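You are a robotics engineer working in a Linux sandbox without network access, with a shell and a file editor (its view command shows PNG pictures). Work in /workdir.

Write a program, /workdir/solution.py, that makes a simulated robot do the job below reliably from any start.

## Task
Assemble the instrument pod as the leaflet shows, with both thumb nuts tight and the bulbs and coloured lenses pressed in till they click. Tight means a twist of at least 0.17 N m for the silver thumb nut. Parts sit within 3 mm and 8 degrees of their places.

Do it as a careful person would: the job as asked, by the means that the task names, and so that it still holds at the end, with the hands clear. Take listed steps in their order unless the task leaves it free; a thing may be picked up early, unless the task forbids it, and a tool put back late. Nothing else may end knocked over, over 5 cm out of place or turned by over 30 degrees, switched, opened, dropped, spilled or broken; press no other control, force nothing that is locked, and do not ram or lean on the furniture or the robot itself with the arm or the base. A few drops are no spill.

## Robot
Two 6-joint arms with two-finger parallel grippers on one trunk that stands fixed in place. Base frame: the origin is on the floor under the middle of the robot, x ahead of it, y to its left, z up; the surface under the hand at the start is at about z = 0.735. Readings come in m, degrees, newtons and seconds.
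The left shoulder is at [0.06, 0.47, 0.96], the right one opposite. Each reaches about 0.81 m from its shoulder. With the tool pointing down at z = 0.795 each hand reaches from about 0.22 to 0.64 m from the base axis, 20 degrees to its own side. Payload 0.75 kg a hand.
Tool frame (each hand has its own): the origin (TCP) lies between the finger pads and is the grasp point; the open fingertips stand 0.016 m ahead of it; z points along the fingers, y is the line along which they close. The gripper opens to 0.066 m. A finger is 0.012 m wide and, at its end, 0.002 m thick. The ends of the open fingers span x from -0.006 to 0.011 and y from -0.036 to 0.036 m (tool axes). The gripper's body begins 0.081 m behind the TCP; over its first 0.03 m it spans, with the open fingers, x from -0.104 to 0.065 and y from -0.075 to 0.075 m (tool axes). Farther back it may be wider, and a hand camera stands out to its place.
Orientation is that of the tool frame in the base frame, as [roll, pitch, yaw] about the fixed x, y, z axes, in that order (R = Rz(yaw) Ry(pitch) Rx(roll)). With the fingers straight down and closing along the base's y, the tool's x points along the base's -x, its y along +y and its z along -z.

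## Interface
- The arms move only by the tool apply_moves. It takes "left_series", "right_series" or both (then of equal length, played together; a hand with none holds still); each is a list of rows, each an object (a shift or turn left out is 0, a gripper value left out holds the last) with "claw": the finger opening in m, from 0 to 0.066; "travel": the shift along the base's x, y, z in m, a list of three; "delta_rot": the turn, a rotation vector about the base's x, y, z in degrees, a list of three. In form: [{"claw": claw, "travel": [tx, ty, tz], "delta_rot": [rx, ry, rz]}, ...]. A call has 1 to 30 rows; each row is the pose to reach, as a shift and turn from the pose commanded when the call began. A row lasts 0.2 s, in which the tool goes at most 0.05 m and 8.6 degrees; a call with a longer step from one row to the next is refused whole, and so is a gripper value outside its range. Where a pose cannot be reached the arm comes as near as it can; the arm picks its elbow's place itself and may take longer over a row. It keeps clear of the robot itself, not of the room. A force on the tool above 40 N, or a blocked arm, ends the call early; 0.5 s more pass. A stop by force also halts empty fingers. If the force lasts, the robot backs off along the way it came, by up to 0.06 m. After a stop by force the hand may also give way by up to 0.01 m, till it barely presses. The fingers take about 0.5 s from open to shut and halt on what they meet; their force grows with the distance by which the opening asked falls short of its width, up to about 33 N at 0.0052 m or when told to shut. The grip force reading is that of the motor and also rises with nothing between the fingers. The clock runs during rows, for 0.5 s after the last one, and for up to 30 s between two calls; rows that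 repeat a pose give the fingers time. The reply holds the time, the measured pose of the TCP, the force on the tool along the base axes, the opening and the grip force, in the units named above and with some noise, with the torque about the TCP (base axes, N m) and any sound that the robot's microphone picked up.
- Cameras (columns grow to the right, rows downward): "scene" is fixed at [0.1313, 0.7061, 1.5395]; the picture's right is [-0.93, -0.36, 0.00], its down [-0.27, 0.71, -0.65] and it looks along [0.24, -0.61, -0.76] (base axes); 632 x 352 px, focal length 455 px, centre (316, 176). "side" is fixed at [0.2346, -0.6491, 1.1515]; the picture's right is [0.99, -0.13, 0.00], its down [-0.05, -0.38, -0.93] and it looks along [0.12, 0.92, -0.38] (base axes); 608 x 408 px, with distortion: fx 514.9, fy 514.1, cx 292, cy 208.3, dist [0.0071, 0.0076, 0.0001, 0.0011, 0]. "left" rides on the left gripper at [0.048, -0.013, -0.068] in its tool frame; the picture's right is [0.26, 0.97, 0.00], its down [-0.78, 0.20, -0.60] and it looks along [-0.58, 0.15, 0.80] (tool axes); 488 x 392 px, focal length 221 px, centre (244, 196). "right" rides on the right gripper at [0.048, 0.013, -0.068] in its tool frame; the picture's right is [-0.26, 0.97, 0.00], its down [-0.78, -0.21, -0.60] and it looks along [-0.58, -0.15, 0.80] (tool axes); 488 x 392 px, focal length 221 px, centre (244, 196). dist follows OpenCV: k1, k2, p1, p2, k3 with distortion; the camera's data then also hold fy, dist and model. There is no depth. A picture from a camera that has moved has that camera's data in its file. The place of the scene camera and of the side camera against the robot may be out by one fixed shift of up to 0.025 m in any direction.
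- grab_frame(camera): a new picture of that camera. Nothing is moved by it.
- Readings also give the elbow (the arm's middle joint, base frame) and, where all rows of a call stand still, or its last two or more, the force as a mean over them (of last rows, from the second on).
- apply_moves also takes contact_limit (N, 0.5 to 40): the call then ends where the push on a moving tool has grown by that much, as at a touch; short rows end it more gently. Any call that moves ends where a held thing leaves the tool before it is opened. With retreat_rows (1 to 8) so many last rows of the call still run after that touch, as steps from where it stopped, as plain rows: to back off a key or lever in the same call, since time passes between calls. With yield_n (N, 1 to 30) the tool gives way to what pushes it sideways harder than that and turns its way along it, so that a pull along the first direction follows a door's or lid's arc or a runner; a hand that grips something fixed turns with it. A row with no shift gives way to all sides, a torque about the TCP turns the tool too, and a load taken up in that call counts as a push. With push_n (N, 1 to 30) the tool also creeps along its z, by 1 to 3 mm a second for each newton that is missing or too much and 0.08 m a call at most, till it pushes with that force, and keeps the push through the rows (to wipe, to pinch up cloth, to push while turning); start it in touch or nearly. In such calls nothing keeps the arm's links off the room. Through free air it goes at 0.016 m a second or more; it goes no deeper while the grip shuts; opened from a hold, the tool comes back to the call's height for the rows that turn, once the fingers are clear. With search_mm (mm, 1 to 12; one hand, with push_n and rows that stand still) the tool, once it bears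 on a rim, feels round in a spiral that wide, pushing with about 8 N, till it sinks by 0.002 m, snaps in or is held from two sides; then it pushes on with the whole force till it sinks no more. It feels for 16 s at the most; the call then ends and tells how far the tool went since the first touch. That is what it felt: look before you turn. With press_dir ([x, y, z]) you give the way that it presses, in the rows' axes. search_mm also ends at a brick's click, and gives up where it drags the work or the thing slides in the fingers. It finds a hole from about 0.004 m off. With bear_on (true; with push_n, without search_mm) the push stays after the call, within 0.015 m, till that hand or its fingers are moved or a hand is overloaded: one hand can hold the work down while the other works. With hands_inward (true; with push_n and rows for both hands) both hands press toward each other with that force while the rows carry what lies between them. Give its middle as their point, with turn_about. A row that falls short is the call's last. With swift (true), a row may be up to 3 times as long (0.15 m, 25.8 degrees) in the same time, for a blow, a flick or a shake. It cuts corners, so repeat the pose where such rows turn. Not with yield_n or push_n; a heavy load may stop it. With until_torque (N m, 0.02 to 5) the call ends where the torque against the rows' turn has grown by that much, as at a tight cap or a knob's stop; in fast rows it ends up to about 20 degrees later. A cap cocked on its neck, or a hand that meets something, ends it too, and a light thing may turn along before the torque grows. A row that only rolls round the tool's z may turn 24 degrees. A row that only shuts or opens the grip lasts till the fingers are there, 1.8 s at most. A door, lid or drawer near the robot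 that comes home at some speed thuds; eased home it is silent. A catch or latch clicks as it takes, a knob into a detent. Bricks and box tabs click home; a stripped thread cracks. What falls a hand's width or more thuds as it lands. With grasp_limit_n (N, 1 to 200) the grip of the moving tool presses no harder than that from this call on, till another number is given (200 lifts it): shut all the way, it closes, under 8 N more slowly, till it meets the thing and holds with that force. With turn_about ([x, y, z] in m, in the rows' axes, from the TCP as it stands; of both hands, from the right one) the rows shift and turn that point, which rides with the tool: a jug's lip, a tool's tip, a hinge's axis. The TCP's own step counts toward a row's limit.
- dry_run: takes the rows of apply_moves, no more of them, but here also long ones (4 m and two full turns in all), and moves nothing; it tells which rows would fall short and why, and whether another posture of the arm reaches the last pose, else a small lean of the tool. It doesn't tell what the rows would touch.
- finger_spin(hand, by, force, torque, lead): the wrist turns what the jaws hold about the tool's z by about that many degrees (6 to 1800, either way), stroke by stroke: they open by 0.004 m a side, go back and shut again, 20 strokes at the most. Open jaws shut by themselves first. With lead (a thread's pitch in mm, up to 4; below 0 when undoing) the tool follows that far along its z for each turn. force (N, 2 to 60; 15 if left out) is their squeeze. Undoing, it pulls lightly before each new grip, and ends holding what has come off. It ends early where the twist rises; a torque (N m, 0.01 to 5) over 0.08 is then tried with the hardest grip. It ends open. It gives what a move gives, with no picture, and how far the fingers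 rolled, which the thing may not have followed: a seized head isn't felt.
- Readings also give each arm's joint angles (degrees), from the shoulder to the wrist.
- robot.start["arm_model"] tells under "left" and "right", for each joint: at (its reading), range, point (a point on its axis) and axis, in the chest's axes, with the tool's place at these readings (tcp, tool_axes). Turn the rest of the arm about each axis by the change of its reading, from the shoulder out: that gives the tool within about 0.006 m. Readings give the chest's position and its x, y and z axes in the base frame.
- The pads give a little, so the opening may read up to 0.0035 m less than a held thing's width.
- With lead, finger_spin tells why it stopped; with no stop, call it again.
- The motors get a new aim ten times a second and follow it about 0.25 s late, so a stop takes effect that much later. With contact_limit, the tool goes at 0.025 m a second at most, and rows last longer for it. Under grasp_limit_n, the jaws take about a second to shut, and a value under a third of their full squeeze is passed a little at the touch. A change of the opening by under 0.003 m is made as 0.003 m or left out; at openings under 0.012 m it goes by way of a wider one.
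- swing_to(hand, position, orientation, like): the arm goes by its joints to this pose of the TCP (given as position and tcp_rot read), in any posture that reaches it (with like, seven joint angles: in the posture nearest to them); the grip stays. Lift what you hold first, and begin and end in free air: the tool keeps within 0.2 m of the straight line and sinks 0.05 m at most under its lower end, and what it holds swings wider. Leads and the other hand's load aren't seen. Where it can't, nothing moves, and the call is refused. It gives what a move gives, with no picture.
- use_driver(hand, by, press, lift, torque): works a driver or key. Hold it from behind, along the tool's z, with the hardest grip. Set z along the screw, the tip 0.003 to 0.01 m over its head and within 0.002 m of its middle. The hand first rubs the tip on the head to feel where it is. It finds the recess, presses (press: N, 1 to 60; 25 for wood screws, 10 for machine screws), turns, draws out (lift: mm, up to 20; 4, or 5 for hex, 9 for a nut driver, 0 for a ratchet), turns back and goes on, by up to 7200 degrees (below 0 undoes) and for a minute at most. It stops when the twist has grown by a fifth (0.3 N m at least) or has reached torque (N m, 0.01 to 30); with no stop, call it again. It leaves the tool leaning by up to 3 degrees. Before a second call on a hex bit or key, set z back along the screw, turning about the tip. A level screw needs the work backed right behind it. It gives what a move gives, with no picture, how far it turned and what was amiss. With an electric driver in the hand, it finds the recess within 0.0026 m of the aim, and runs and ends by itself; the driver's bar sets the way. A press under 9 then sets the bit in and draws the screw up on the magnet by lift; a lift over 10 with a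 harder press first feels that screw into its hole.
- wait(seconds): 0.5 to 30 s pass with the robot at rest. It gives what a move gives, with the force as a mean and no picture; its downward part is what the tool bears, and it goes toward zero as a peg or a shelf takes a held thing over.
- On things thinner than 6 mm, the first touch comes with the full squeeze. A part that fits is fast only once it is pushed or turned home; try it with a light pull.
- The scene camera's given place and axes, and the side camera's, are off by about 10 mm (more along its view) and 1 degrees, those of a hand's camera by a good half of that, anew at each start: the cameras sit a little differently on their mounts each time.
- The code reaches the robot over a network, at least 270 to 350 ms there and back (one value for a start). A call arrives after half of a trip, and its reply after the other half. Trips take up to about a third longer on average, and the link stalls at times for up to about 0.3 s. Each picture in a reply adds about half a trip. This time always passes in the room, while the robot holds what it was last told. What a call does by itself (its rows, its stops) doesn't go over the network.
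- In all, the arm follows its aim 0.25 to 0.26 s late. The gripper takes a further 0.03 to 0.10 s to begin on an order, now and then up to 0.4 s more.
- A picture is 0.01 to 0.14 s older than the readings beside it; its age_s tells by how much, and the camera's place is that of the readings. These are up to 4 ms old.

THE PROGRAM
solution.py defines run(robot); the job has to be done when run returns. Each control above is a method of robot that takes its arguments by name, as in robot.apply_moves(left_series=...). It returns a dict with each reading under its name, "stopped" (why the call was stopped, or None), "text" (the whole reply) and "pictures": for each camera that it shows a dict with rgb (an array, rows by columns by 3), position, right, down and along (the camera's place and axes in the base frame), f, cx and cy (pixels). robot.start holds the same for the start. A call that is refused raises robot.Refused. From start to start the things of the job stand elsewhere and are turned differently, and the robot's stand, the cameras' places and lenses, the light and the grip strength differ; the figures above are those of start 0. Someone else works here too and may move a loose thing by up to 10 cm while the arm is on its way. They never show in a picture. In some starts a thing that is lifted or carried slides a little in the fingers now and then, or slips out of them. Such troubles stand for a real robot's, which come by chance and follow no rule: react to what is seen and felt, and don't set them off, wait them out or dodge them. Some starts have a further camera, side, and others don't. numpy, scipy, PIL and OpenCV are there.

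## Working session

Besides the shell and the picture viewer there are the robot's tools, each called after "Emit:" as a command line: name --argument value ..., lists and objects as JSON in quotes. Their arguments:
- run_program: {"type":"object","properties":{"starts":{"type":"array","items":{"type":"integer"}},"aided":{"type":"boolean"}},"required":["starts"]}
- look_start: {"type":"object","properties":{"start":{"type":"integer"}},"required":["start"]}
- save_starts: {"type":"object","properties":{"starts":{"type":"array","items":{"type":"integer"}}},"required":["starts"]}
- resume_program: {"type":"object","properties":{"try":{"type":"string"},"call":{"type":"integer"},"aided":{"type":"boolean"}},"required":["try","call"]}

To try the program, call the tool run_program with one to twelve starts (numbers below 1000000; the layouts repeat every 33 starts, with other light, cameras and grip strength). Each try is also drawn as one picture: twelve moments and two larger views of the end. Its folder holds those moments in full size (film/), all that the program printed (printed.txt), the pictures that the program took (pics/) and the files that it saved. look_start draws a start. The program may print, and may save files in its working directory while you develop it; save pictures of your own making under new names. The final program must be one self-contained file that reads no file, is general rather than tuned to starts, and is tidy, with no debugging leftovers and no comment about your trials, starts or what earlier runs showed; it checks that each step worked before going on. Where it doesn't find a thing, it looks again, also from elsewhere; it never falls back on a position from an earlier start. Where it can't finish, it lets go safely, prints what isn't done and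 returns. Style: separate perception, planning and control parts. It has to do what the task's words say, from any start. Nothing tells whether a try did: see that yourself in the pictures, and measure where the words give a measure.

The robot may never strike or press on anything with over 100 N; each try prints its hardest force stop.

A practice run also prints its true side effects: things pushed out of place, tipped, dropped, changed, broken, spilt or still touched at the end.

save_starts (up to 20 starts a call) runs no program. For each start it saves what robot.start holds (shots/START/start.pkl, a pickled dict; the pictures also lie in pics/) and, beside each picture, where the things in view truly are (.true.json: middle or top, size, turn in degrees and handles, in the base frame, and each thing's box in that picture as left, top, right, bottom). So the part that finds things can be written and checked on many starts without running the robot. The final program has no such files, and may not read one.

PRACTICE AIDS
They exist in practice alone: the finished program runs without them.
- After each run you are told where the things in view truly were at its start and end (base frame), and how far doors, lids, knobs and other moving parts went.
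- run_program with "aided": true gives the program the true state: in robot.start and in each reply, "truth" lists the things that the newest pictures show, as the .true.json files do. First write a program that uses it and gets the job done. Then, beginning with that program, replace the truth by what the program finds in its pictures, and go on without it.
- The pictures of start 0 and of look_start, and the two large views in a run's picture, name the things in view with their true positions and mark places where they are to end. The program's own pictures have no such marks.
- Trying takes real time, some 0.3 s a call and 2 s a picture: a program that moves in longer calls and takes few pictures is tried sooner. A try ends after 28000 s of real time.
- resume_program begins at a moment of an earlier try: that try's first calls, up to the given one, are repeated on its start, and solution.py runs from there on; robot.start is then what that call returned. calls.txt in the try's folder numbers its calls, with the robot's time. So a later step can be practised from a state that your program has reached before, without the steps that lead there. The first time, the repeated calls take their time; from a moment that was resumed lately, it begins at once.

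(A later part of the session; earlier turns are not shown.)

```bash
cd /workdir && cat src/e_parts.py
```

```text
# ======================================================================================
# Perception: the loose parts. A part's frame has its origin at the end that goes in first and its
# z along its axis; a gauge's x points to its key.
# ======================================================================================

WOOD = np.array([170.0, 138, 98])


def excess(rgb, channel):
    """How far one colour channel stands above the two others."""
    return (rgb[..., channel] - np.delete(rgb, channel, -1).max(-1)) / (rgb[..., channel] + 20)


def neutral(rgb):
    return ramp(abs(warmth(rgb) - 0.045), 0.16, 0.09) * ramp(excess(rgb, 1), 0.15, 0.05)


TINTS = {
    "red": lambda rgb: ramp(excess(rgb, 0), 0.33, 0.48),
    "green": lambda rgb: ramp(excess(rgb, 1), 0.12, 0.28),
    "blue": lambda rgb: ramp(excess(rgb, 2), 0.22, 0.33),
    "brass": lambda rgb: ramp((rgb[..., 1] - rgb[..., 2]) / (rgb[..., 1] + 20), 0.32, 0.45),
    "teal": lambda rgb: ramp((rgb[..., 1] - rgb[..., 0]) / (rgb[..., 1] + 20), 0.27, 0.4) * ramp(excess(rgb, 2), 0.14, 0.07),
    "grey": lambda rgb: neutral(rgb) * ramp(rgb @ LIGHT, 30, 70),
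    "pale": lambda rgb: neutral(rgb) * ramp(rgb.min(-1), 95, 135),
    "black": lambda rgb: ramp(rgb.max(-1), 105, 80) * ramp(abs(warmth(rgb)), 0.2, 0.12),
}


@dataclass
class Solid:
    """A convex piece of a part."""
    corners: np.ndarray
    tint: str = None
    planes: np.ndarray = None

    def __post_init__(self):
        if self.planes is None:
            self.planes = faces(self.corners)

    def moved(self, T):
        return Solid(carry(T, self.corners), self.tint, self.planes @ inv(T))

    def hides(self, points, eye):
        """Whether the solid lies between each point and the eye."""
        height = points @ self.planes[:, :3].T + self.planes[:, 3] + 0.05 * MM
        rate = (eye - points) @ self.planes[:, :3].T
        t = -height / np.where(abs(rate) < 1e-9, 1e-9, rate)
        return np.where(rate < 0, t, 0).max(1) < np.where(rate >= 0, t, 1).min(1)

    def skin(self, step):
        """Points spread over the surface."""
        points = []
        for a, b, c in self.corners[ConvexHull(self.corners).simplices]:
            n = int(max(np.linalg.norm(b - a), np.linalg.norm(c - a), np.linalg.norm(c - b)) / step * 1.5) + 1
            u, v = np.triu_indices(n + 1)
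            points.append(a + np.outer(u / n, b - a) + np.outer((v - u) / n, c - a))
        points = np.vstack(points)
        return points[np.unique(np.round(points / step), axis=0, return_index=True)[1]]


def slab(tint, *layers):
    """A solid from outlines (mm), each given with its height."""
    return Solid(np.vstack([np.c_[outline[0], np.full(len(outline[0]), z)] for z, outline in layers]) * MM, tint)


def lathe(tint, *profile):
    """A round solid from its profile of (height, radius) in mm."""
    return slab(tint, *((z, circle(0, 0, r * 1.003, 32)) for z, r in profile))


def finger_solids(opening):
    return [Solid(corners) for corners in finger_corners(opening)]


def unscreened(view, edges, screens):
    for screen in screens:
        edges = edges.only(~screen.hides(edges.points, view.eye))
    return edges


def outline_edges(view, solid, others, reach):
    """The outline of a solid as the camera sees it past the others. Its contrast is taken from the picture."""
    ring = cv2.convexHull(view.project(solid.corners).astype(np.float32), returnPoints=False)[:, 0]
    corners = solid.corners[np.r_[ring, ring[0]]]
    run = np.r_[0, np.linalg.norm(np.diff(view.project(corners), axis=0), axis=1).cumsum()]
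    at = np.linspace(0, run[-1], int(np.clip(run[-1] / 2, 12, 70)), endpoint=False) + 1e-3
    k = np.clip(np.searchsorted(run, at) - 1, 0, len(ring) - 1)
    along = corners[k + 1] - corners[k]
    points = corners[k] + along * ((at - run[k]) / np.maximum(run[k + 1] - run[k], 1e-6))[:, None]
    normals = unit(np.cross(along, view.eye - points))
    depth = ((points - solid.corners.mean(0)) * normals).sum(1, keepdims=True)
    normals *= np.sign(depth)
    aside = (reach + 1) * view.local(points)[:, 2:] / view.focal
    within, beyond = points - normals * np.minimum(aside, abs(depth)), points + normals * aside
    inner, outer = view.colours(view.project(np.array([within, beyond])))
    hue = unit(inner + outer)
    mix = unit(inner - outer - 0.6 * hue * ((inner - outer) * hue).sum(1, keepdims=True))
    clear = np.ones(len(at), bool)
    for other in (s for s in others if s.tint == solid.tint):
        clear &= ~other.hides(2 * (points + 0.5 * MM * normals) - view.eye, view.eye)
    return unscreened(view, Edges(points, unit(along), normals, mix, np.zeros(len(at))).only(clear), others)


@dataclass(eq=False)
class Kind:
    """What a part looks like: its solids, the tint by which it is spotted, and the marks on its top and bottom."""
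    name: str
    tint: str
    solids: list
    marks: Edges = None
    under_marks: Edges = None
    needle: tuple = None
    outlined: bool = True

    def __post_init__(self):
        self.corners = np.vstack([s.corners for s in self.solids])
        self.skin = np.vstack([s.skin(3.5 * MM) for s in self.solids])
        self.height = self.corners[:, 2].max()
        self.radius = max(s.corners[:, 1].max() for s in self.solids)
        self.middle = self.height / 2 * Z
        self.keyed = self.needle is not None or not self.outlined
        self.lying = shift(self.radius * Z) @ turn(1, np.pi / 2) @ shift(-self.middle)

    @cached_property
    def probes(self):
        """A few points just under the surface of each solid."""
        step = max(self.radius, self.height / 2) / 3
        return [(s.tint, s.skin(step) - 0.6 * MM * unit(s.skin(step) - s.corners.mean(0))) for s in self.solids]

    def edges(self, view, pose, reach, screens=()):
        solids = [s.moved(pose) for s in self.solids] if self.outlined else []
        parts = [outline_edges(view, s, [o for o in (*solids, *screens) if o is not s], reach) for s in solids]
        for marks, up in ((self.marks, pose[:3, 2]), (self.under_marks, -pose[:3, 2])):
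            if marks:
                marks = marks.moved(pose)
                parts.append(unscreened(view, marks.only(unit(view.eye - marks.points) @ up > 0.3), screens))
        return joined(parts)

    def fit(self, views, pose, prior, reaches=(4, 3, 2, 2), screens=()):
        return fit_shape(views, lambda view, T, reach: self.edges(view, T, reach, screens), pose, prior, reaches,
                         self.middle)


def lens_kind(tint):
    return Kind(tint + " lens", tint, [lathe(tint, (0, 3.2), (1.5, 4.25), (7, 4.25)),
                                       lathe(tint, (7, 6.3), (14.5, 6.05), (16.7, 5.2), (17.8, 3.3))])


def gauge_kind(name, body, bezel, angle, length):
    needle = joined([line_edges((3, 0.6 * side, 34), (length, 0.6 * side, 34), side * Y, RED, length) for side in (1, -1)])
    solids = [lathe("grey", (0, body), (28.8, body)), lathe("pale", (28.8, bezel), (29.6, bezel), (33.8, bezel - 3.1)),
              Solid(box_corners((body - 1, body + 4.3), (-3, 3), (3, 10)), "black")]
    return Kind(name, "pale", solids, needle.moved(turn(2, angle)) + flat_edges(circle(0, 0, 1.9, 10), 34.5, -LIGHT),
                needle=(angle, length))


BULB = Kind("bulb", "pale", [lathe("brass", (0, 2.3), (2, 3.7), (7.5, 3.75)), lathe("grey", (7.5, 6), (15.6, 6)),
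                             lathe("pale", (16.4, 5), (23.5, 5), (26.7, 2.8))])
LENSES = {tint: lens_kind(tint) for tint in COLLARS}
NUT = Kind("thumb nut", "pale", [lathe("grey", (0, 8.7), (3, 8.7)), lathe("grey", (3, 12.1), (12.8, 12.1))],
           flat_edges(circle(0, 0, 12.1, 30), 12.8, LIGHT, 1) + flat_edges(circle(0, 0, 2.9, 20), 12.8, -LIGHT),
           flat_edges(circle(0, 0, 2.9, 20), 0, -LIGHT))
GAUGES = (gauge_kind("speedometer", 27, 28.8, 125 * DEG, 19), gauge_kind("fuel gauge", 17.9, 19.9, 60 * DEG, 11))
FASCIA = Kind("fascia", "teal", [slab("teal", *((z, rounded_box(*POD_OUTLINE, 8)) for z in (0, FASCIA_TOP))),
                                 slab("black", *((z, rounded_box(*BAR, 4, 20)) for z in (FASCIA_TOP, BAR_TOP)))],
              FASCIA_EDGES, outlined=False)


@dataclass(eq=False)
class Part:
    """A part, its pose, whether it rests level, and its pose in the pod's frame once it has been fitted."""
    kind: Kind
    pose: np.ndarray
    steady: bool = True
    seat: np.ndarray = None

    @property
    def middle(self):
        return carry(self.pose, self.kind.middle)

    @property
    def solids(self):
        return [s.moved(self.pose) for s in self.kind.solids]


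# ======================================================================================
# Perception: finding the parts
# ======================================================================================

WORK_AREA = Grid((-0.21, 0.245), (-0.43, 0.43), 0.002)


def masked(view, solids):
    return View(view.rgb, view.focal, view.centre, view.pose, view.hidden | silhouette(view, [s.corners for s in solids], 1))


def spots(views, kind, count):
    """The likeliest places of a kind of part: where its tint stands out from what is around."""
    large = kind.radius > 0.015
    image = mosaic(views, WORK_AREA, 0.028 if large else 0.003, lambda rgb: TINTS[kind.tint](rgb)[..., None])[..., 0]
    width = (0.55 * kind.radius if large else 0.005) / WORK_AREA.step
    score = cv2.GaussianBlur(image, (0, 0), width) - cv2.GaussianBlur(image, (0, 0), 2.5 * width)
    found = []
    while len(found) < count and score.max() > 0.05:
        row, column = np.unravel_index(score.argmax(), score.shape)
        cv2.circle(score, (int(column), int(row)), int(3.5 * width), 0, -1)
        found.append(np.r_[WORK_AREA.place(row, column), 0])
    return found


def best_views(views, point, count):
    """The views that show a place most sharply and in full."""
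    ring = point + np.c_[circle(0, 0, 0.015, 8)[0], np.zeros(8)]
    rays = np.array([v.eye - point for v in views])
    merit = [v.sees(ring).mean() ** 3 for v in views] * np.maximum(unit(rays)[:, 2] - 0.4, 0) / (rays ** 2).sum(1)
    return [views[k] for k in np.argsort(-merit)[:count] if merit[k] > 0.1 * merit.max()]


def attitudes(kind):
    """The turns in which a part may lie, and whether each is one in which it rests on a level top."""
    if kind.keyed:
        tilts = {0: True, 9: False, 17: False, 90: True}
    elif kind is NUT:
        tilts = {0: True, 90: True, 180: True, **{t: False for t in (25, 50, 68, 112, 130, 155)}}
    else:
        tilts = {90: True, 180: True, 0: True, 65: False, 115: False}
    turns = [(turn(2, yaw * DEG) @ turn(1, tilt * DEG), steady) for tilt, steady in tilts.items()
             for yaw in (range(0, 360, 15 if steady else 30) if tilt % 180 else [0])]
    return np.array([T for T, _ in turns]), np.array([steady for _, steady in turns])


def tint_share(views, kind, poses):
    """For each pose, how much of the part falls on the right tints in the pictures."""
    totals, counts = np.zeros((2, len(kind.probes), len(poses)))
    for total, count, (tint, probes) in zip(totals, counts, kind.probes):
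        points = probes @ np.swapaxes(poses[:, :3, :3], 1, 2) + poses[:, None, :3, 3]
        for view in views:
            seen = view.sees(points)
            total += (TINTS[tint](view.colours(view.project(points))) * seen).sum(1)
            count += 0.7 * seen.sum(1) + 0.3 * len(probes)
    return totals.sum(0) / counts.sum(0) * (1 if kind.keyed else ramp((totals / counts).min(0), -0.2, 0.3))


def isolation(views, kind, pose):
    """How little of the part's tint there is right around it in the pictures."""
    shares = []
    for view in views:
        inner, outer = (silhouette(view, [carry(pose, kind.corners)], grow) for grow in (2, 6))
        around = view.rgb[outer & ~inner & ~view.hidden]
        shares.append(TINTS[kind.tint](around).mean() if len(around) else 0)
    return ramp(np.mean(shares), 0.75, 0.1)


def needle_turn(views, kind, pose):
    """How far a gauge is turned about its axis from the given pose, by its red needle."""
    angle, length = kind.needle
    turns = np.arange(-180, 180, 2) * DEG
    rays = turn(2, angle + turns)[:, None, :3, 0] * np.linspace(3, length, 12)[:, None] + 34 * Z
    points = carry(pose, rays * MM)
    redness = sum((v.colours(v.project(points)) @ RED) * v.sees(points) for v in views)
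    return turns[gaussian_filter1d(np.sort(redness)[:, :8].mean(1), 1, mode="wrap").argmax()]


def settled(kind, poses, floor):
    """The poses raised or lowered until the part just touches the floor."""
    points = np.vstack([p for _, p in kind.probes]) @ np.swapaxes(poses[:, :3, :3], 1, 2) + poses[:, None, :3, 3]
    return shift(((floor(points) - points[..., 2]).max(1, keepdims=True) + 0.5 * MM) * Z) @ poses


def resting_prior(steady):
    return spread([4 * MM, 4 * MM, (1 if steady else 4) * MM], [DEG, DEG, 15 * DEG] if steady else 15 * DEG)


@dataclass
class Sighting:
    pose: np.ndarray
    steady: bool
    score: float


def refine(views, kind, pose, steady):
    """Fits a resting part's edges from a pose that is nearly right, and scores the result from 0 to 1."""
    if kind is FASCIA:
        fit = kind.fit(views, pose, resting_prior(steady), (10, 7, 5, 3, 2, 2))
        return Sighting(fit.pose, steady, fit.share - 0.05 * (not steady))
    fit = kind.fit(views, pose, resting_prior(steady), (6, 4, 3, 2, 2))
    if kind.needle:
        fit = kind.fit(views, fit.pose @ turn(2, needle_turn(views, kind, fit.pose)), resting_prior(steady))
    score = np.sqrt(fit.share * tint_share(views, kind, fit.pose[None])[0]) * isolation(views, kind, fit.pose)
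    return Sighting(fit.pose, steady, score - 0.05 * (not steady))


def recognise(views, kind, spot, floor, tries=4):
    """The pose near a spot in which a part best explains the pictures."""
    turns, steady = attitudes(kind)
    poses = shift(spot) @ turns @ shift(-kind.middle)
    for step in (max(4 * MM, kind.radius / 4), 1.5 * MM):
        moves = shift([(x, y, 0) for x in np.arange(-2, 3) * step for y in np.arange(-2, 3) * step])
        tried = settled(kind, (moves[None] @ poses[:, None]).reshape(-1, 4, 4), floor)
        shares = tint_share(views, kind, tried).reshape(len(poses), -1)
        poses, share = tried.reshape(len(poses), -1, 4, 4)[np.arange(len(poses)), shares.argmax(1)], shares.max(1)
    share, found = share - 0.04 * ~steady, []
    while len(found) < tries and share.max() > 0.3:
        k = share.argmax()
        found.append(refine(views, kind, poses[k], steady[k]))
        alike = turns[:, :3, 2] @ turns[k, :3, 2] > np.cos((12 if kind.keyed else 35) * DEG)
        share[alike & (steady == steady[k])] = 0
    return max(found, key=lambda s: s.score, default=Sighting(poses[0], True, 0))


def find_fascia(views):
    def pattern(p):
        d = box_distance(p, *POD_OUTLINE)
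        holes = [np.hypot(p[..., 0], p[..., 1] - y * MM) < r * MM for y, r in FASCIA_HOLES]
        plate = (d < 0) & ~np.any([*holes, box_distance(p, *BAR) < 0], 0)
        return np.where(plate, 1.0, -1.0 * (d < 12))

    grid = Grid(WORK_AREA.x, WORK_AREA.y, 0.003)
    image = mosaic(views, grid, FASCIA_TOP * MM, lambda rgb: 2 * TINTS["teal"](rgb)[..., None] - 1)[..., 0]
    _, pose = best_placement(image, grid, pattern, 0.135, np.arange(0, 360, 4) * DEG)
    views = best_views(views, pose[:3, 3], 4) or views
    return max((refine(views, FASCIA, pose @ turn(2, yaw), steady) for yaw in (0, np.pi) for steady in (True, False)),
               key=lambda s: s.score)


def rough_pod(views, covered):
    """The pod's pose to within a few millimetres, by its dark back or by the fascia that covers it."""
    if covered:
        tint, height = "teal", (POD_RIM + FASCIA_TOP) * MM
    else:
        tint, height = "black", 0.01
    grid = Grid((-0.16, 0.18), (-0.26, 0.26), 0.003)
    image = mosaic(views, grid, height, lambda rgb: 2 * TINTS[tint](rgb)[..., None] - 1)[..., 0]

    def pattern(p):
        d = box_distance(p, *POD_OUTLINE)
        return np.where(d < 0, 1.0, -1.5 * (d < 15))

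    return best_placement(image, grid, pattern, 0.135, np.arange(-45, 46, 3) * DEG)[1]


def find_parts(views, kind, count, floor):
    """Up to count parts of a kind, the surest first."""
    if kind is FASCIA:
        found = [find_fascia(views)]
    else:
        close = [(spot, best_views(views, spot, 3)) for spot in spots(views, kind, count + 5)]
        found = [recognise(near, kind, spot, floor, 2) for spot, near in close if near]
    parts = []
    for sighting in sorted(found, key=lambda s: -s.score):
        part = Part(kind, sighting.pose, sighting.steady)
        if sighting.score > 0.45 and all(np.linalg.norm(part.middle - p.middle) > 1.6 * kind.radius for p in parts):
            parts.append(part)
    return parts[:count]


class Scene:
    """What is known of the pod and the parts."""
    POD_BOX = slab("black", *((z, rounded_box(*POD_OUTLINE, 8)) for z in (0, POD_RIM)))

    def __init__(self):
        self.pod = np.eye(4)
        self.parts = []

    def fitted(self, *kinds):
        return [p for p in self.parts if p.seat is not None and (not kinds or p.kind in kinds)]

    def loose(self, *kinds):
        return [p for p in self.parts if p.seat is None and (not kinds or p.kind in kinds)]

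    def floor(self, points):
        """The height at which something would come to rest over these points."""
        height = floor_height(points)
        for x, y, _ in RACKS:
            height = np.where(box_distance(points, x, y, *RACK_HALF) < -1, 0.01, height)
        for pose, top in [(self.pod, POD_FLOOR)] + [(p.pose, FASCIA_TOP) for p in self.parts if p.kind is FASCIA]:
            height = np.where(box_distance(carry(inv(pose), points), *POD_OUTLINE) < -1, pose[2, 3] + top * MM, height)
        return height

    def see_pod(self, views, guess=None):
        """The pod's pose as these pictures show it, or None. The pose that is kept is made level."""
        covers = self.fitted(FASCIA)
        edges = FASCIA_EDGES.moved(covers[0].seat) if covers else POD_EDGES
        screens = [s.moved(p.seat) for p in self.fitted(*((NUT, *LENSES.values()) if covers else ()))
                   for s in p.kind.solids]

        def edges_for(view, pose, _):
            return unscreened(view, from_above(view, edges.moved(pose)), [s.moved(pose) for s in screens])

        prior = spread([5 * MM, 5 * MM, MM], [0.3 * DEG, 0.3 * DEG, 3 * DEG])
        fit = fit_shape(views, edges_for, self.pod if guess is None else guess, prior, (12, 8, 6, 4, 3, 2, 2))
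        if fit.share < 0.55 or fit.good < 30:
            return None
        self.pod = level([*fit.pose[:2, 3], 0], yaw_of(fit.pose))
        for part in self.fitted():
            part.pose = self.pod @ part.seat
        return fit.pose

    def take_stock(self, views, wanted, inside_pod=False):
        """Finds loose parts until there are as many of each kind as wanted, if the pictures show them."""
        known = [s for p in self.parts if not (inside_pod and p.kind is FASCIA) for s in p.solids]
        views = [masked(v, known + ([] if inside_pod else [self.POD_BOX.moved(self.pod)])) for v in views]
        for kind, count in wanted.items():
            missing = count - sum(p.kind is kind for p in self.parts)
            found = find_parts(views, kind, missing, self.floor) if missing else []
            self.parts += found
            views = [masked(v, [s for p in found for s in p.solids]) for v in views] if found else views


def see_held(view, mount, held, opening):
    """Fits a held part's pose in the tool frame. It may have slid between the fingers, but hardly across them."""
    view, fingers = View(view.rgb, view.focal, view.centre, mount), finger_solids(opening)
    snug = held.kind.fit([view], held.pose, spread([1.5 * MM, 0.5 * MM, MM], 1.5 * DEG), (4, 3, 2, 2), fingers)
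    if snug.share > 0.8:
        return snug
    loose = [held.kind.fit([view], shift(slide) @ held.pose, spread([4 * MM, MM, 4 * MM], [3 * DEG, 8 * DEG, 3 * DEG]),
                           (9, 7, 5, 4, 3, 2, 2), fingers) for slide in (0 * Z, 4 * MM * Z, 3 * MM * X, -3 * MM * X)]
    best = max(loose, key=lambda fit: fit.share)
    return best if best.share > snug.share + 0.1 else snug
```

```bash
cd /workdir && cat src/a_geometry.py src/b_edges.py src/c_shapes.py
```

```text
import itertools
from dataclasses import dataclass
from functools import cached_property

import cv2
import numpy as np
from scipy.ndimage import gaussian_filter1d
from scipy.spatial import ConvexHull, cKDTree
from scipy.spatial.transform import Rotation

MM = 1e-3
DEG = np.pi / 180
X, Y, Z = np.eye(3)


class Failed(Exception):
    """A step did not work and cannot be carried on as it stands."""


# ======================================================================================
# Geometry. A pose is a 4 x 4 matrix; most functions also take stacks of them.
# ======================================================================================

def turn(axis, angle):
    """Pose that turns about coordinate axis 0, 1 or 2."""
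    angle = np.asarray(angle, float)
    i, j = (axis + 1) % 3, (axis + 2) % 3
    T = np.tile(np.eye(4), angle.shape + (1, 1))
    T[..., i, i] = T[..., j, j] = np.cos(angle)
    T[..., j, i] = np.sin(angle)
    T[..., i, j] = -np.sin(angle)
    return T


def shift(p):
    p = np.asarray(p, float)
    T = np.tile(np.eye(4), p.shape[:-1] + (1, 1))
    T[..., :3, 3] = p
    return T


def twist(x, centre=(0, 0, 0)):
    """Pose that turns by the rotation vector x[3:] about a centre and shifts by x[:3]."""
    T = np.eye(4)
    T[:3, :3] = Rotation.from_rotvec(x[3:]).as_matrix()
    T[:3, 3] = x[:3] + np.asarray(centre) - T[:3, :3] @ centre
    return T


def untwist(T, centre=(0, 0, 0)):
    """Inverse of twist."""
    return np.r_[carry(T, centre) - centre, Rotation.from_matrix(T[:3, :3]).as_rotvec()]


def gap(A, B):
    """Shift and rotation vector that lead from pose A to pose B."""
    return untwist(B @ inv(A), A[:3, 3])


def blend(A, B, t):
    return twist(gap(A, B) * t, A[:3, 3]) @ A


def inv(T):
    out = np.array(T, float)
    out[..., :3, :3] = np.swapaxes(T[..., :3, :3], -1, -2)
    out[..., :3, 3] = -(out[..., :3, :3] @ T[..., :3, 3:])[..., 0]
    return out


def carry(T, points):
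    return np.asarray(points, float) @ T[:3, :3].T + T[:3, 3]


def unit(v):
    return v / np.maximum(np.linalg.norm(v, axis=-1, keepdims=True), 1e-12)


def wrap(angle):
    return (angle + np.pi) % (2 * np.pi) - np.pi


def yaw_of(T):
    return np.arctan2(T[1, 0], T[0, 0])


def level(p, yaw):
    return shift(p) @ turn(2, yaw)


def tool_pose(p, yaw, tilt):
    """Fingers down at p; a positive tilt leans them toward the heading yaw, camera underneath."""
    return shift(p) @ turn(2, yaw) @ turn(1, np.pi - np.asarray(tilt))


# ======================================================================================
# Arm model
# ======================================================================================

SIDE = {"left": 1, "right": -1}
UPPER_ARM = np.array([0.05955, 0, 0.3])
FOREARM = 0.3
WRIST_TO_TCP = 0.1997
JOINT_AXES = (2, 1, 1, 2, 1, 2)
JOINT_LIMITS = np.array([[-175, 175], [-104, 70], [2, 178], [-175, 175], [-105, 126], [-175, 175]]) * DEG
READ_INDEX = [0, 1, 3, 4, 5, 6]
READ_SIGN = {"left": np.array([-1, 1, 1, -1, 1, -1]), "right": np.ones(6)}
MAX_OPENING = 0.066


def shoulder(hand):
    return np.array([0.06, 0.47 * SIDE[hand], 0.96])


def joint_frames(hand, q):
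    """The frames of the six joints and of the tool."""
    links = (shoulder(hand), 0 * Z, UPPER_ARM, FOREARM * Z, 0 * Z, 0 * Z)
    T, frames = np.eye(4), []
    for j in range(6):
        T = T @ shift(links[j]) @ turn(JOINT_AXES[j], q[..., j])
        frames.append(T)
    return frames + [T @ shift(WRIST_TO_TCP * Z)]


def forward(hand, q):
    return joint_frames(hand, q)[-1]


def jacobian(hand, q, point=None):
    """Motion of a point on the tool (the TCP by default) and turn of the tool for each joint."""
    frames = joint_frames(hand, q)
    point = frames[-1][:3, 3] if point is None else point
    axes = np.array([F[:3, a] for F, a in zip(frames, JOINT_AXES)])
    origins = np.array([F[:3, 3] for F in frames[:6]])
    return np.hstack([np.cross(axes, point - origins), axes]).T


def inverse(hand, T, bend=1):
    """Joint angles with the elbow up and the wrist bent to the given side; NaN if out of reach."""
    w = T[..., :3, 3] - WRIST_TO_TCP * T[..., :3, 2] - shoulder(hand)
    upper, crank = np.linalg.norm(UPPER_ARM), np.arctan2(UPPER_ARM[0], UPPER_ARM[2])
    c = ((w ** 2).sum(-1) - upper ** 2 - FOREARM ** 2) / (2 * upper * FOREARM)
    elbow = np.arccos(np.where(abs(c) <= 1, c, np.nan))
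    q0 = np.arctan2(w[..., 1], w[..., 0])
    q1 = (np.arctan2(np.hypot(w[..., 0], w[..., 1]), w[..., 2])
          - np.arctan2(FOREARM * np.sin(elbow), upper + FOREARM * c) - crank)
    q2 = elbow + crank
    M = inv(turn(2, q0) @ turn(1, q1 + q2)) @ T
    q3 = np.arctan2(bend * M[..., 1, 2], bend * M[..., 0, 2])
    q4 = bend * np.arccos(np.clip(M[..., 2, 2], -1, 1))
    q5 = np.arctan2(bend * M[..., 2, 1], -bend * M[..., 2, 0])
    return np.stack([q0, q1, q2, q3, q4, q5], -1)


def weight_levers(hand, q):
    """Levers (m) of the arm's weight about the joints: at the elbow, the wrist and the TCP."""
    frames = joint_frames(hand, q)

    def lever(j, k):
        arm = frames[k][..., :3, 3] - frames[j][..., :3, 3]
        return -(np.cross(arm, Z) * frames[j][..., :3, JOINT_AXES[j]]).sum(-1)

    return np.stack([lever(1, 2), lever(1, 3), lever(2, 3), lever(3, 6), lever(4, 6)], -1)


def read_pose(reply, hand):
    T = shift(reply[hand + "_position"])
    T[:3, :3] = Rotation.from_euler("xyz", reply[hand + "_tcp_rot"], degrees=True).as_matrix()
    return T


def read_joints(reply, hand):
    """The rounded joint readings, sharpened with the finer readings of the TCP and the elbow."""
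    q = np.array(reply[hand + "_joint angles"])[READ_INDEX] * READ_SIGN[hand] * DEG
    frames = joint_frames(hand, q)
    elbow = frames[2][:3, 3]
    A = np.vstack([jacobian(hand, q), jacobian(hand, q, elbow)[:3] * [1, 1, 0, 0, 0, 0], np.eye(6)])
    b = np.r_[gap(frames[-1], read_pose(reply, hand)), reply[hand + "_elbow"] - elbow, np.zeros(6)]
    noise = np.repeat([5e-5, 6e-4, 7e-5, 6e-4], [3, 3, 3, 6])
    return q + np.linalg.lstsq(A / noise[:, None], b / noise, rcond=None)[0]


# ======================================================================================
# Perception: cameras and edge measurement
# ======================================================================================

LIGHT = np.array([0.3, 0.5, 0.2])
WARM = np.array([1.0, 0.0, -1.0])
RED = np.array([1.0, -0.5, -0.5])
GREEN = np.array([-0.6, 1.1, -0.5])
BLUE = np.array([-0.5, -0.5, 1.0])


@dataclass
class View:
    """A picture with the pose of its camera and a mask of what the hand hides."""
    rgb: np.ndarray
    focal: float
    centre: np.ndarray
    pose: np.ndarray
    hidden: np.ndarray = None

    @property
    def eye(self):
        return self.pose[:3, 3]

    def local(self, points):
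        return (np.asarray(points) - self.eye) @ self.pose[:3, :3]

    def project(self, points):
        c = self.local(points)
        return self.centre + self.focal * c[..., :2] / np.maximum(c[..., 2:], 1e-3)

    def rays(self, pixels):
        c = (np.asarray(pixels, float) - self.centre) / self.focal
        return np.concatenate([c, np.ones_like(c[..., :1])], -1) @ self.pose[:3, :3].T

    def on_plane(self, pixels, z):
        d = self.rays(pixels)
        return self.eye + d * (z - self.eye[2]) / np.minimum(d[..., 2:], -1e-3)

    def sees(self, points, margin=3):
        uv = self.project(points)
        size = np.array(self.rgb.shape[1::-1])
        inside = np.all((uv > margin) & (uv < size - 1 - margin), -1) & (self.local(points)[..., 2] > 0.01)
        if self.hidden is None:
            return inside
        u, v = np.moveaxis(np.clip(uv, 0, size - 1).astype(int), -1, 0)
        return inside & ~self.hidden[v, u]

    def colours(self, pixels):
        pixels = pixels.astype(np.float32)
        return cv2.remap(self.rgb, pixels[..., 0], pixels[..., 1], cv2.INTER_CUBIC,
                         borderMode=cv2.BORDER_REPLICATE)


@dataclass
class Edges:
    """Samples along the edges of a thing. Crossing an edge along its normal, the colour mix falls.

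    facing is +1 or -1 for samples that count only where the normal points to or away from the camera.
    """
    points: np.ndarray
    tangents: np.ndarray
    normals: np.ndarray
    mix: np.ndarray
    facing: np.ndarray

    def moved(self, T):
        R = T[:3, :3].T
        return Edges(carry(T, self.points), self.tangents @ R, self.normals @ R, self.mix, self.facing)

    def only(self, keep):
        return Edges(*(a[keep] for a in vars(self).values()))

    def __add__(self, other):
        return Edges(*(np.concatenate(p) for p in zip(vars(self).values(), vars(other).values())))


def joined(parts):
    return sum(parts[1:], parts[0])


def flat_edges(outline, z, mix, facing=0):
    """Edges of a level outline (mm) at height z (mm); the colour mix is higher inside it."""
    points, normals = (np.c_[a, np.zeros(len(a))] for a in outline)
    n = len(points)
    return Edges((points + z * Z) * MM, np.cross(Z, normals), normals, np.tile(mix, (n, 1)), np.full(n, facing))


def line_edges(a, b, normal, mix, n):
    """Edges along a straight line from a to b (mm)."""
    a, b = np.array(a, float), np.array(b, float)
    points = a + (b - a) * (np.arange(n)[:, None] + 0.5) / n
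    return Edges(points * MM, *(np.tile(v, (n, 1)) for v in (unit(b - a), normal, mix)), np.zeros(n))


def circle(x, y, radius, n, start=0, end=360):
    a = (start + (np.arange(n) + 0.5) / n * (end - start)) * DEG
    normals = np.c_[np.cos(a), np.sin(a)]
    return (x, y) + radius * normals, normals


def rounded_box(x, y, half_x, half_y, corner, step):
    """Outline of a rectangle with round corners, sampled about every step."""
    pieces = []
    for sign in (1, -1):
        for axis, (across, along) in enumerate(((half_x, half_y), (half_y, half_x))):
            n = max(1, round(2 * (along - corner) / step))
            t = ((np.arange(n) + 0.5) / n * 2 - 1) * (along - corner)
            normal = sign * np.eye(2)[axis]
            pieces.append((across * normal + t[:, None] * np.eye(2)[1 - axis], np.tile(normal, (n, 1))))
    for k, (sx, sy) in enumerate(((1, 1), (-1, 1), (-1, -1), (1, -1))):
        pieces.append(circle(sx * (half_x - corner), sy * (half_y - corner), corner,
                             int(1.6 * corner / step), 90 * k, 90 * k + 90))
    return np.vstack([p for p, _ in pieces]) + (x, y), np.vstack([n for _, n in pieces])


@dataclass
class Matches:
    """Edge samples matched in a picture: how far off each is (px), and how a shift would change that."""
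    index: np.ndarray
    points: np.ndarray
    offset: np.ndarray
    slope: np.ndarray
    weight: np.ndarray
    expected: int

    def rows(self, centre):
        """Change of each sample's place across its edge for a twist about the centre."""
        return np.hstack([self.slope, np.cross(self.points - centre, self.slope)])

    def good(self, within=0.8):
        return int((abs(self.offset) < within).sum())

    def share(self, within=0.8):
        return self.good(within) / max(self.expected, 1)


def match_edges(view, edges, reach, least=2.5):
    """Looks for each edge sample within reach (px) of where it is expected."""
    front = ((view.eye - edges.points) * edges.normals).sum(1)
    index = np.flatnonzero(view.sees(edges.points) & (edges.facing * front >= 0))
    if not len(index):
        return Matches(index, np.zeros((0, 3)), np.zeros(0), np.zeros((0, 3)), np.zeros(0), 0)
    e = edges.only(index)
    uv = view.project(e.points)
    across = unit(view.project(e.points + 1e-4 * e.tangents) - uv)[:, ::-1] * (1, -1)
    across *= np.sign(((view.project(e.points + 1e-4 * e.normals) - uv) * across).sum(1))[:, None]
    s = np.arange(-reach - 2, reach + 2.01, 0.5)
    profile = (view.colours(uv[:, None] + across[:, None] * s[:, None]) * e.mix[:, None]).sum(2)
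    fall = -2 * gaussian_filter1d(profile, 2 * max(0.6, reach / 5), axis=1, order=1)
    peak = (fall >= np.roll(fall, 1, 1)) & (fall > np.roll(fall, -1, 1)) & (abs(s) < reach + 1)
    score = fall * peak * np.exp(-0.5 * (s / (0.8 * reach)) ** 2)
    k, n = np.clip(score.argmax(1), 1, len(s) - 2), np.arange(len(uv))
    before, top, after = fall[n, k - 1], fall[n, k], fall[n, k + 1]
    offset = s[k] + 0.25 * (before - after) / np.minimum(before - 2 * top + after, -1e-6)
    keep = (score[n, k] > 0) & (top > least)
    depth = view.local(e.points)[:, 2:]
    slope = np.c_[across * view.focal, -((uv - view.centre) * across).sum(1)] / depth @ view.pose[:3, :3].T
    return Matches(index[keep], e.points[keep], offset[keep], slope[keep],
                   np.minimum(top[keep] / 10, 1), len(index))


def robust_step(A, offset, weight, scale, prior, pull):
    """Weighted least squares that discounts outliers; prior is an information matrix pulling to pull."""
    step = np.zeros(A.shape[1])
    for width in (2 * scale, scale, scale):
        w = weight / (1 + ((offset - A @ step) / width) ** 2) / EDGE_NOISE ** 2
        information = A.T @ (A * w[:, None])
        step = np.linalg.solve(information + prior, A.T @ (w * offset) + prior @ pull)
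    return step, information


EDGE_NOISE = 0.7


# ======================================================================================
# Perception: shapes (mm). The world frame lies on top of the parts board, under the pod's usual
# place: x runs across the board toward the leaflet, y along it toward the speedometer's ring.
# ======================================================================================

TABLE_Z = -10 * MM
BOARD = (20, 0, 144.5, 300)
RACKS = ((-65, 225, 4.2), (-25, -220, 4.8))
RACK_HALF = (10.8, 56)
RACK_MIX = np.array([-0.4, 1.2, 0])
SOCKETS = ((25, -8), (0, -8), (-25, -8))
STUDS = ((0, 95), (0, -95))
GAUGE_RINGS = ((45, 28.3, 30.7), (-53, 19.3, 21.7))
FASCIA_HOLES = ((45, 26.4), (-53, 17.2))
POD_OUTLINE = (0, 0, 43, 112, 27)
POD_FLOOR = 3
POD_RIM = 17.3
SOCKET_TOP = 10.4
STUD_TOP = 50
FASCIA_TOP = 18.4
BAR = (0, -8, 38.6, 10.2)
BAR_TOP = 28.7
COLLARS = {"green": (25, GREEN), "blue": (0, BLUE), "red": (-25, RED)}

FINGER_HULL = np.array([(x, y, z) for z, y, xs in (
    (16, 0, (-1.3, 8.4)), (16, 1.8, (-1.3, 8.4)), (-24, 3.9, (-15.5, 22.7)), (-24, 19.2, (-10, 17)),
    (-48, 6, (-25, 32)), (-48, 29, (-16, 22)), (-68, 8, (-13, 20)), (-68, 32, (-13, 20))) for x in xs])


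def box_corners(x, y, z):
    return np.array(list(itertools.product(x, y, z))) * MM


def faces(corners):
    return np.unique(ConvexHull(corners).equations.round(5), axis=0).astype(np.float32)


def board_edges():
    outline = rounded_box(*BOARD, 4, 14)
    parts = [flat_edges(outline, 0, WARM, -1), flat_edges(outline, TABLE_Z / MM, WARM, 1)]
    for x, y, hole in RACKS:
        parts += [flat_edges(circle(x, y + dy, hole, 10), 10, -LIGHT) for dy in (-45, 0, 45)]
        rack = rounded_box(x, y, *RACK_HALF, 1, 7)
        parts += [flat_edges(rack, 10, -RACK_MIX, -1), flat_edges(rack, 0, -RACK_MIX, 1)]
    return joined(parts)


def pod_edges():
    outline, on_wood = rounded_box(*POD_OUTLINE, 6), np.array([-0.8, -0.4, 0.4])
    parts = [flat_edges(outline, POD_RIM, on_wood, -1), flat_edges(outline, 0, on_wood, 1),
             flat_edges(rounded_box(0, 0, 40, 109, 24, 6), POD_RIM, -LIGHT)]
    for y, inner, outer in GAUGE_RINGS:
        parts += [flat_edges(circle(0, y, outer, 28, 20, 340), 11.7, LIGHT),
                  flat_edges(circle(0, y, inner, 28, 20, 340), 11.7, -LIGHT)]
    for x, y in SOCKETS:
        parts += [flat_edges(circle(x, y, 7.25, 16), SOCKET_TOP, LIGHT),
                  flat_edges(circle(x, y, 4.7, 10), SOCKET_TOP, -LIGHT, 1)]
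    return joined(parts)


def fascia_edges():
    bar = rounded_box(*BAR, 4, 6)
    parts = [flat_edges(rounded_box(*POD_OUTLINE, 6), FASCIA_TOP, GREEN, -1),
             flat_edges(rounded_box(*POD_OUTLINE, 6), 0, GREEN, 1),
             flat_edges(bar, BAR_TOP, -GREEN, -1), flat_edges(bar, FASCIA_TOP, -GREEN, 1)]
    parts += [flat_edges(circle(0, y, r, 28), FASCIA_TOP, -GREEN) for y, r in FASCIA_HOLES]
    parts += [flat_edges(circle(x, y, 3.2, 8), FASCIA_TOP, -LIGHT) for x, y in STUDS]
    for x, mix in COLLARS.values():
        parts += [flat_edges(circle(x, BAR[1], 9.5, 16), BAR_TOP, mix),
                  flat_edges(circle(x, BAR[1], 6.4, 12), BAR_TOP, -mix)]
    return joined(parts)


def finger_edges(opening):
    """The outlines of both fingertips in the tool frame, as the hand's camera sees them when wide open."""
    parts = []
    for side in (1, -1):
        for a, b, normal, n in (((8.7, 2.46, 14.4), (16.54, 19.18, -24), X, 20),
                                ((7.5, 0, 15.6), (-0.5, 0, 15.6), Z, 8),
                                ((-1.78, 0.1, 14.4), (-15.51, 3.89, -24), -X, 14)):
            a, b = ((np.array(p) + opening / MM / 2 * Y) * (1, side, 1) for p in (a, b))
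            parts.append(line_edges(a, b, normal, -LIGHT, n))
    return joined(parts)


def finger_corners(opening):
    """The corners (m) of each finger in the tool frame."""
    return [(FINGER_HULL * MM + opening / 2 * Y) * (1, side, 1) for side in (1, -1)]


def silhouette(view, solids, grow=0):
    """Mask of convex solids, each given by its corners."""
    mask = np.zeros(view.rgb.shape[:2], np.uint8)
    for corners in solids:
        uv = np.clip(view.project(corners), -2e4, 2e4)
        cv2.fillConvexPoly(mask, cv2.convexHull(np.round(uv).astype(np.int32)), 1)
    return cv2.dilate(mask, np.ones((2 * grow + 1,) * 2, np.uint8)) > 0


BOARD_EDGES = board_edges()
POD_EDGES = pod_edges()
FASCIA_EDGES = fascia_edges()
```

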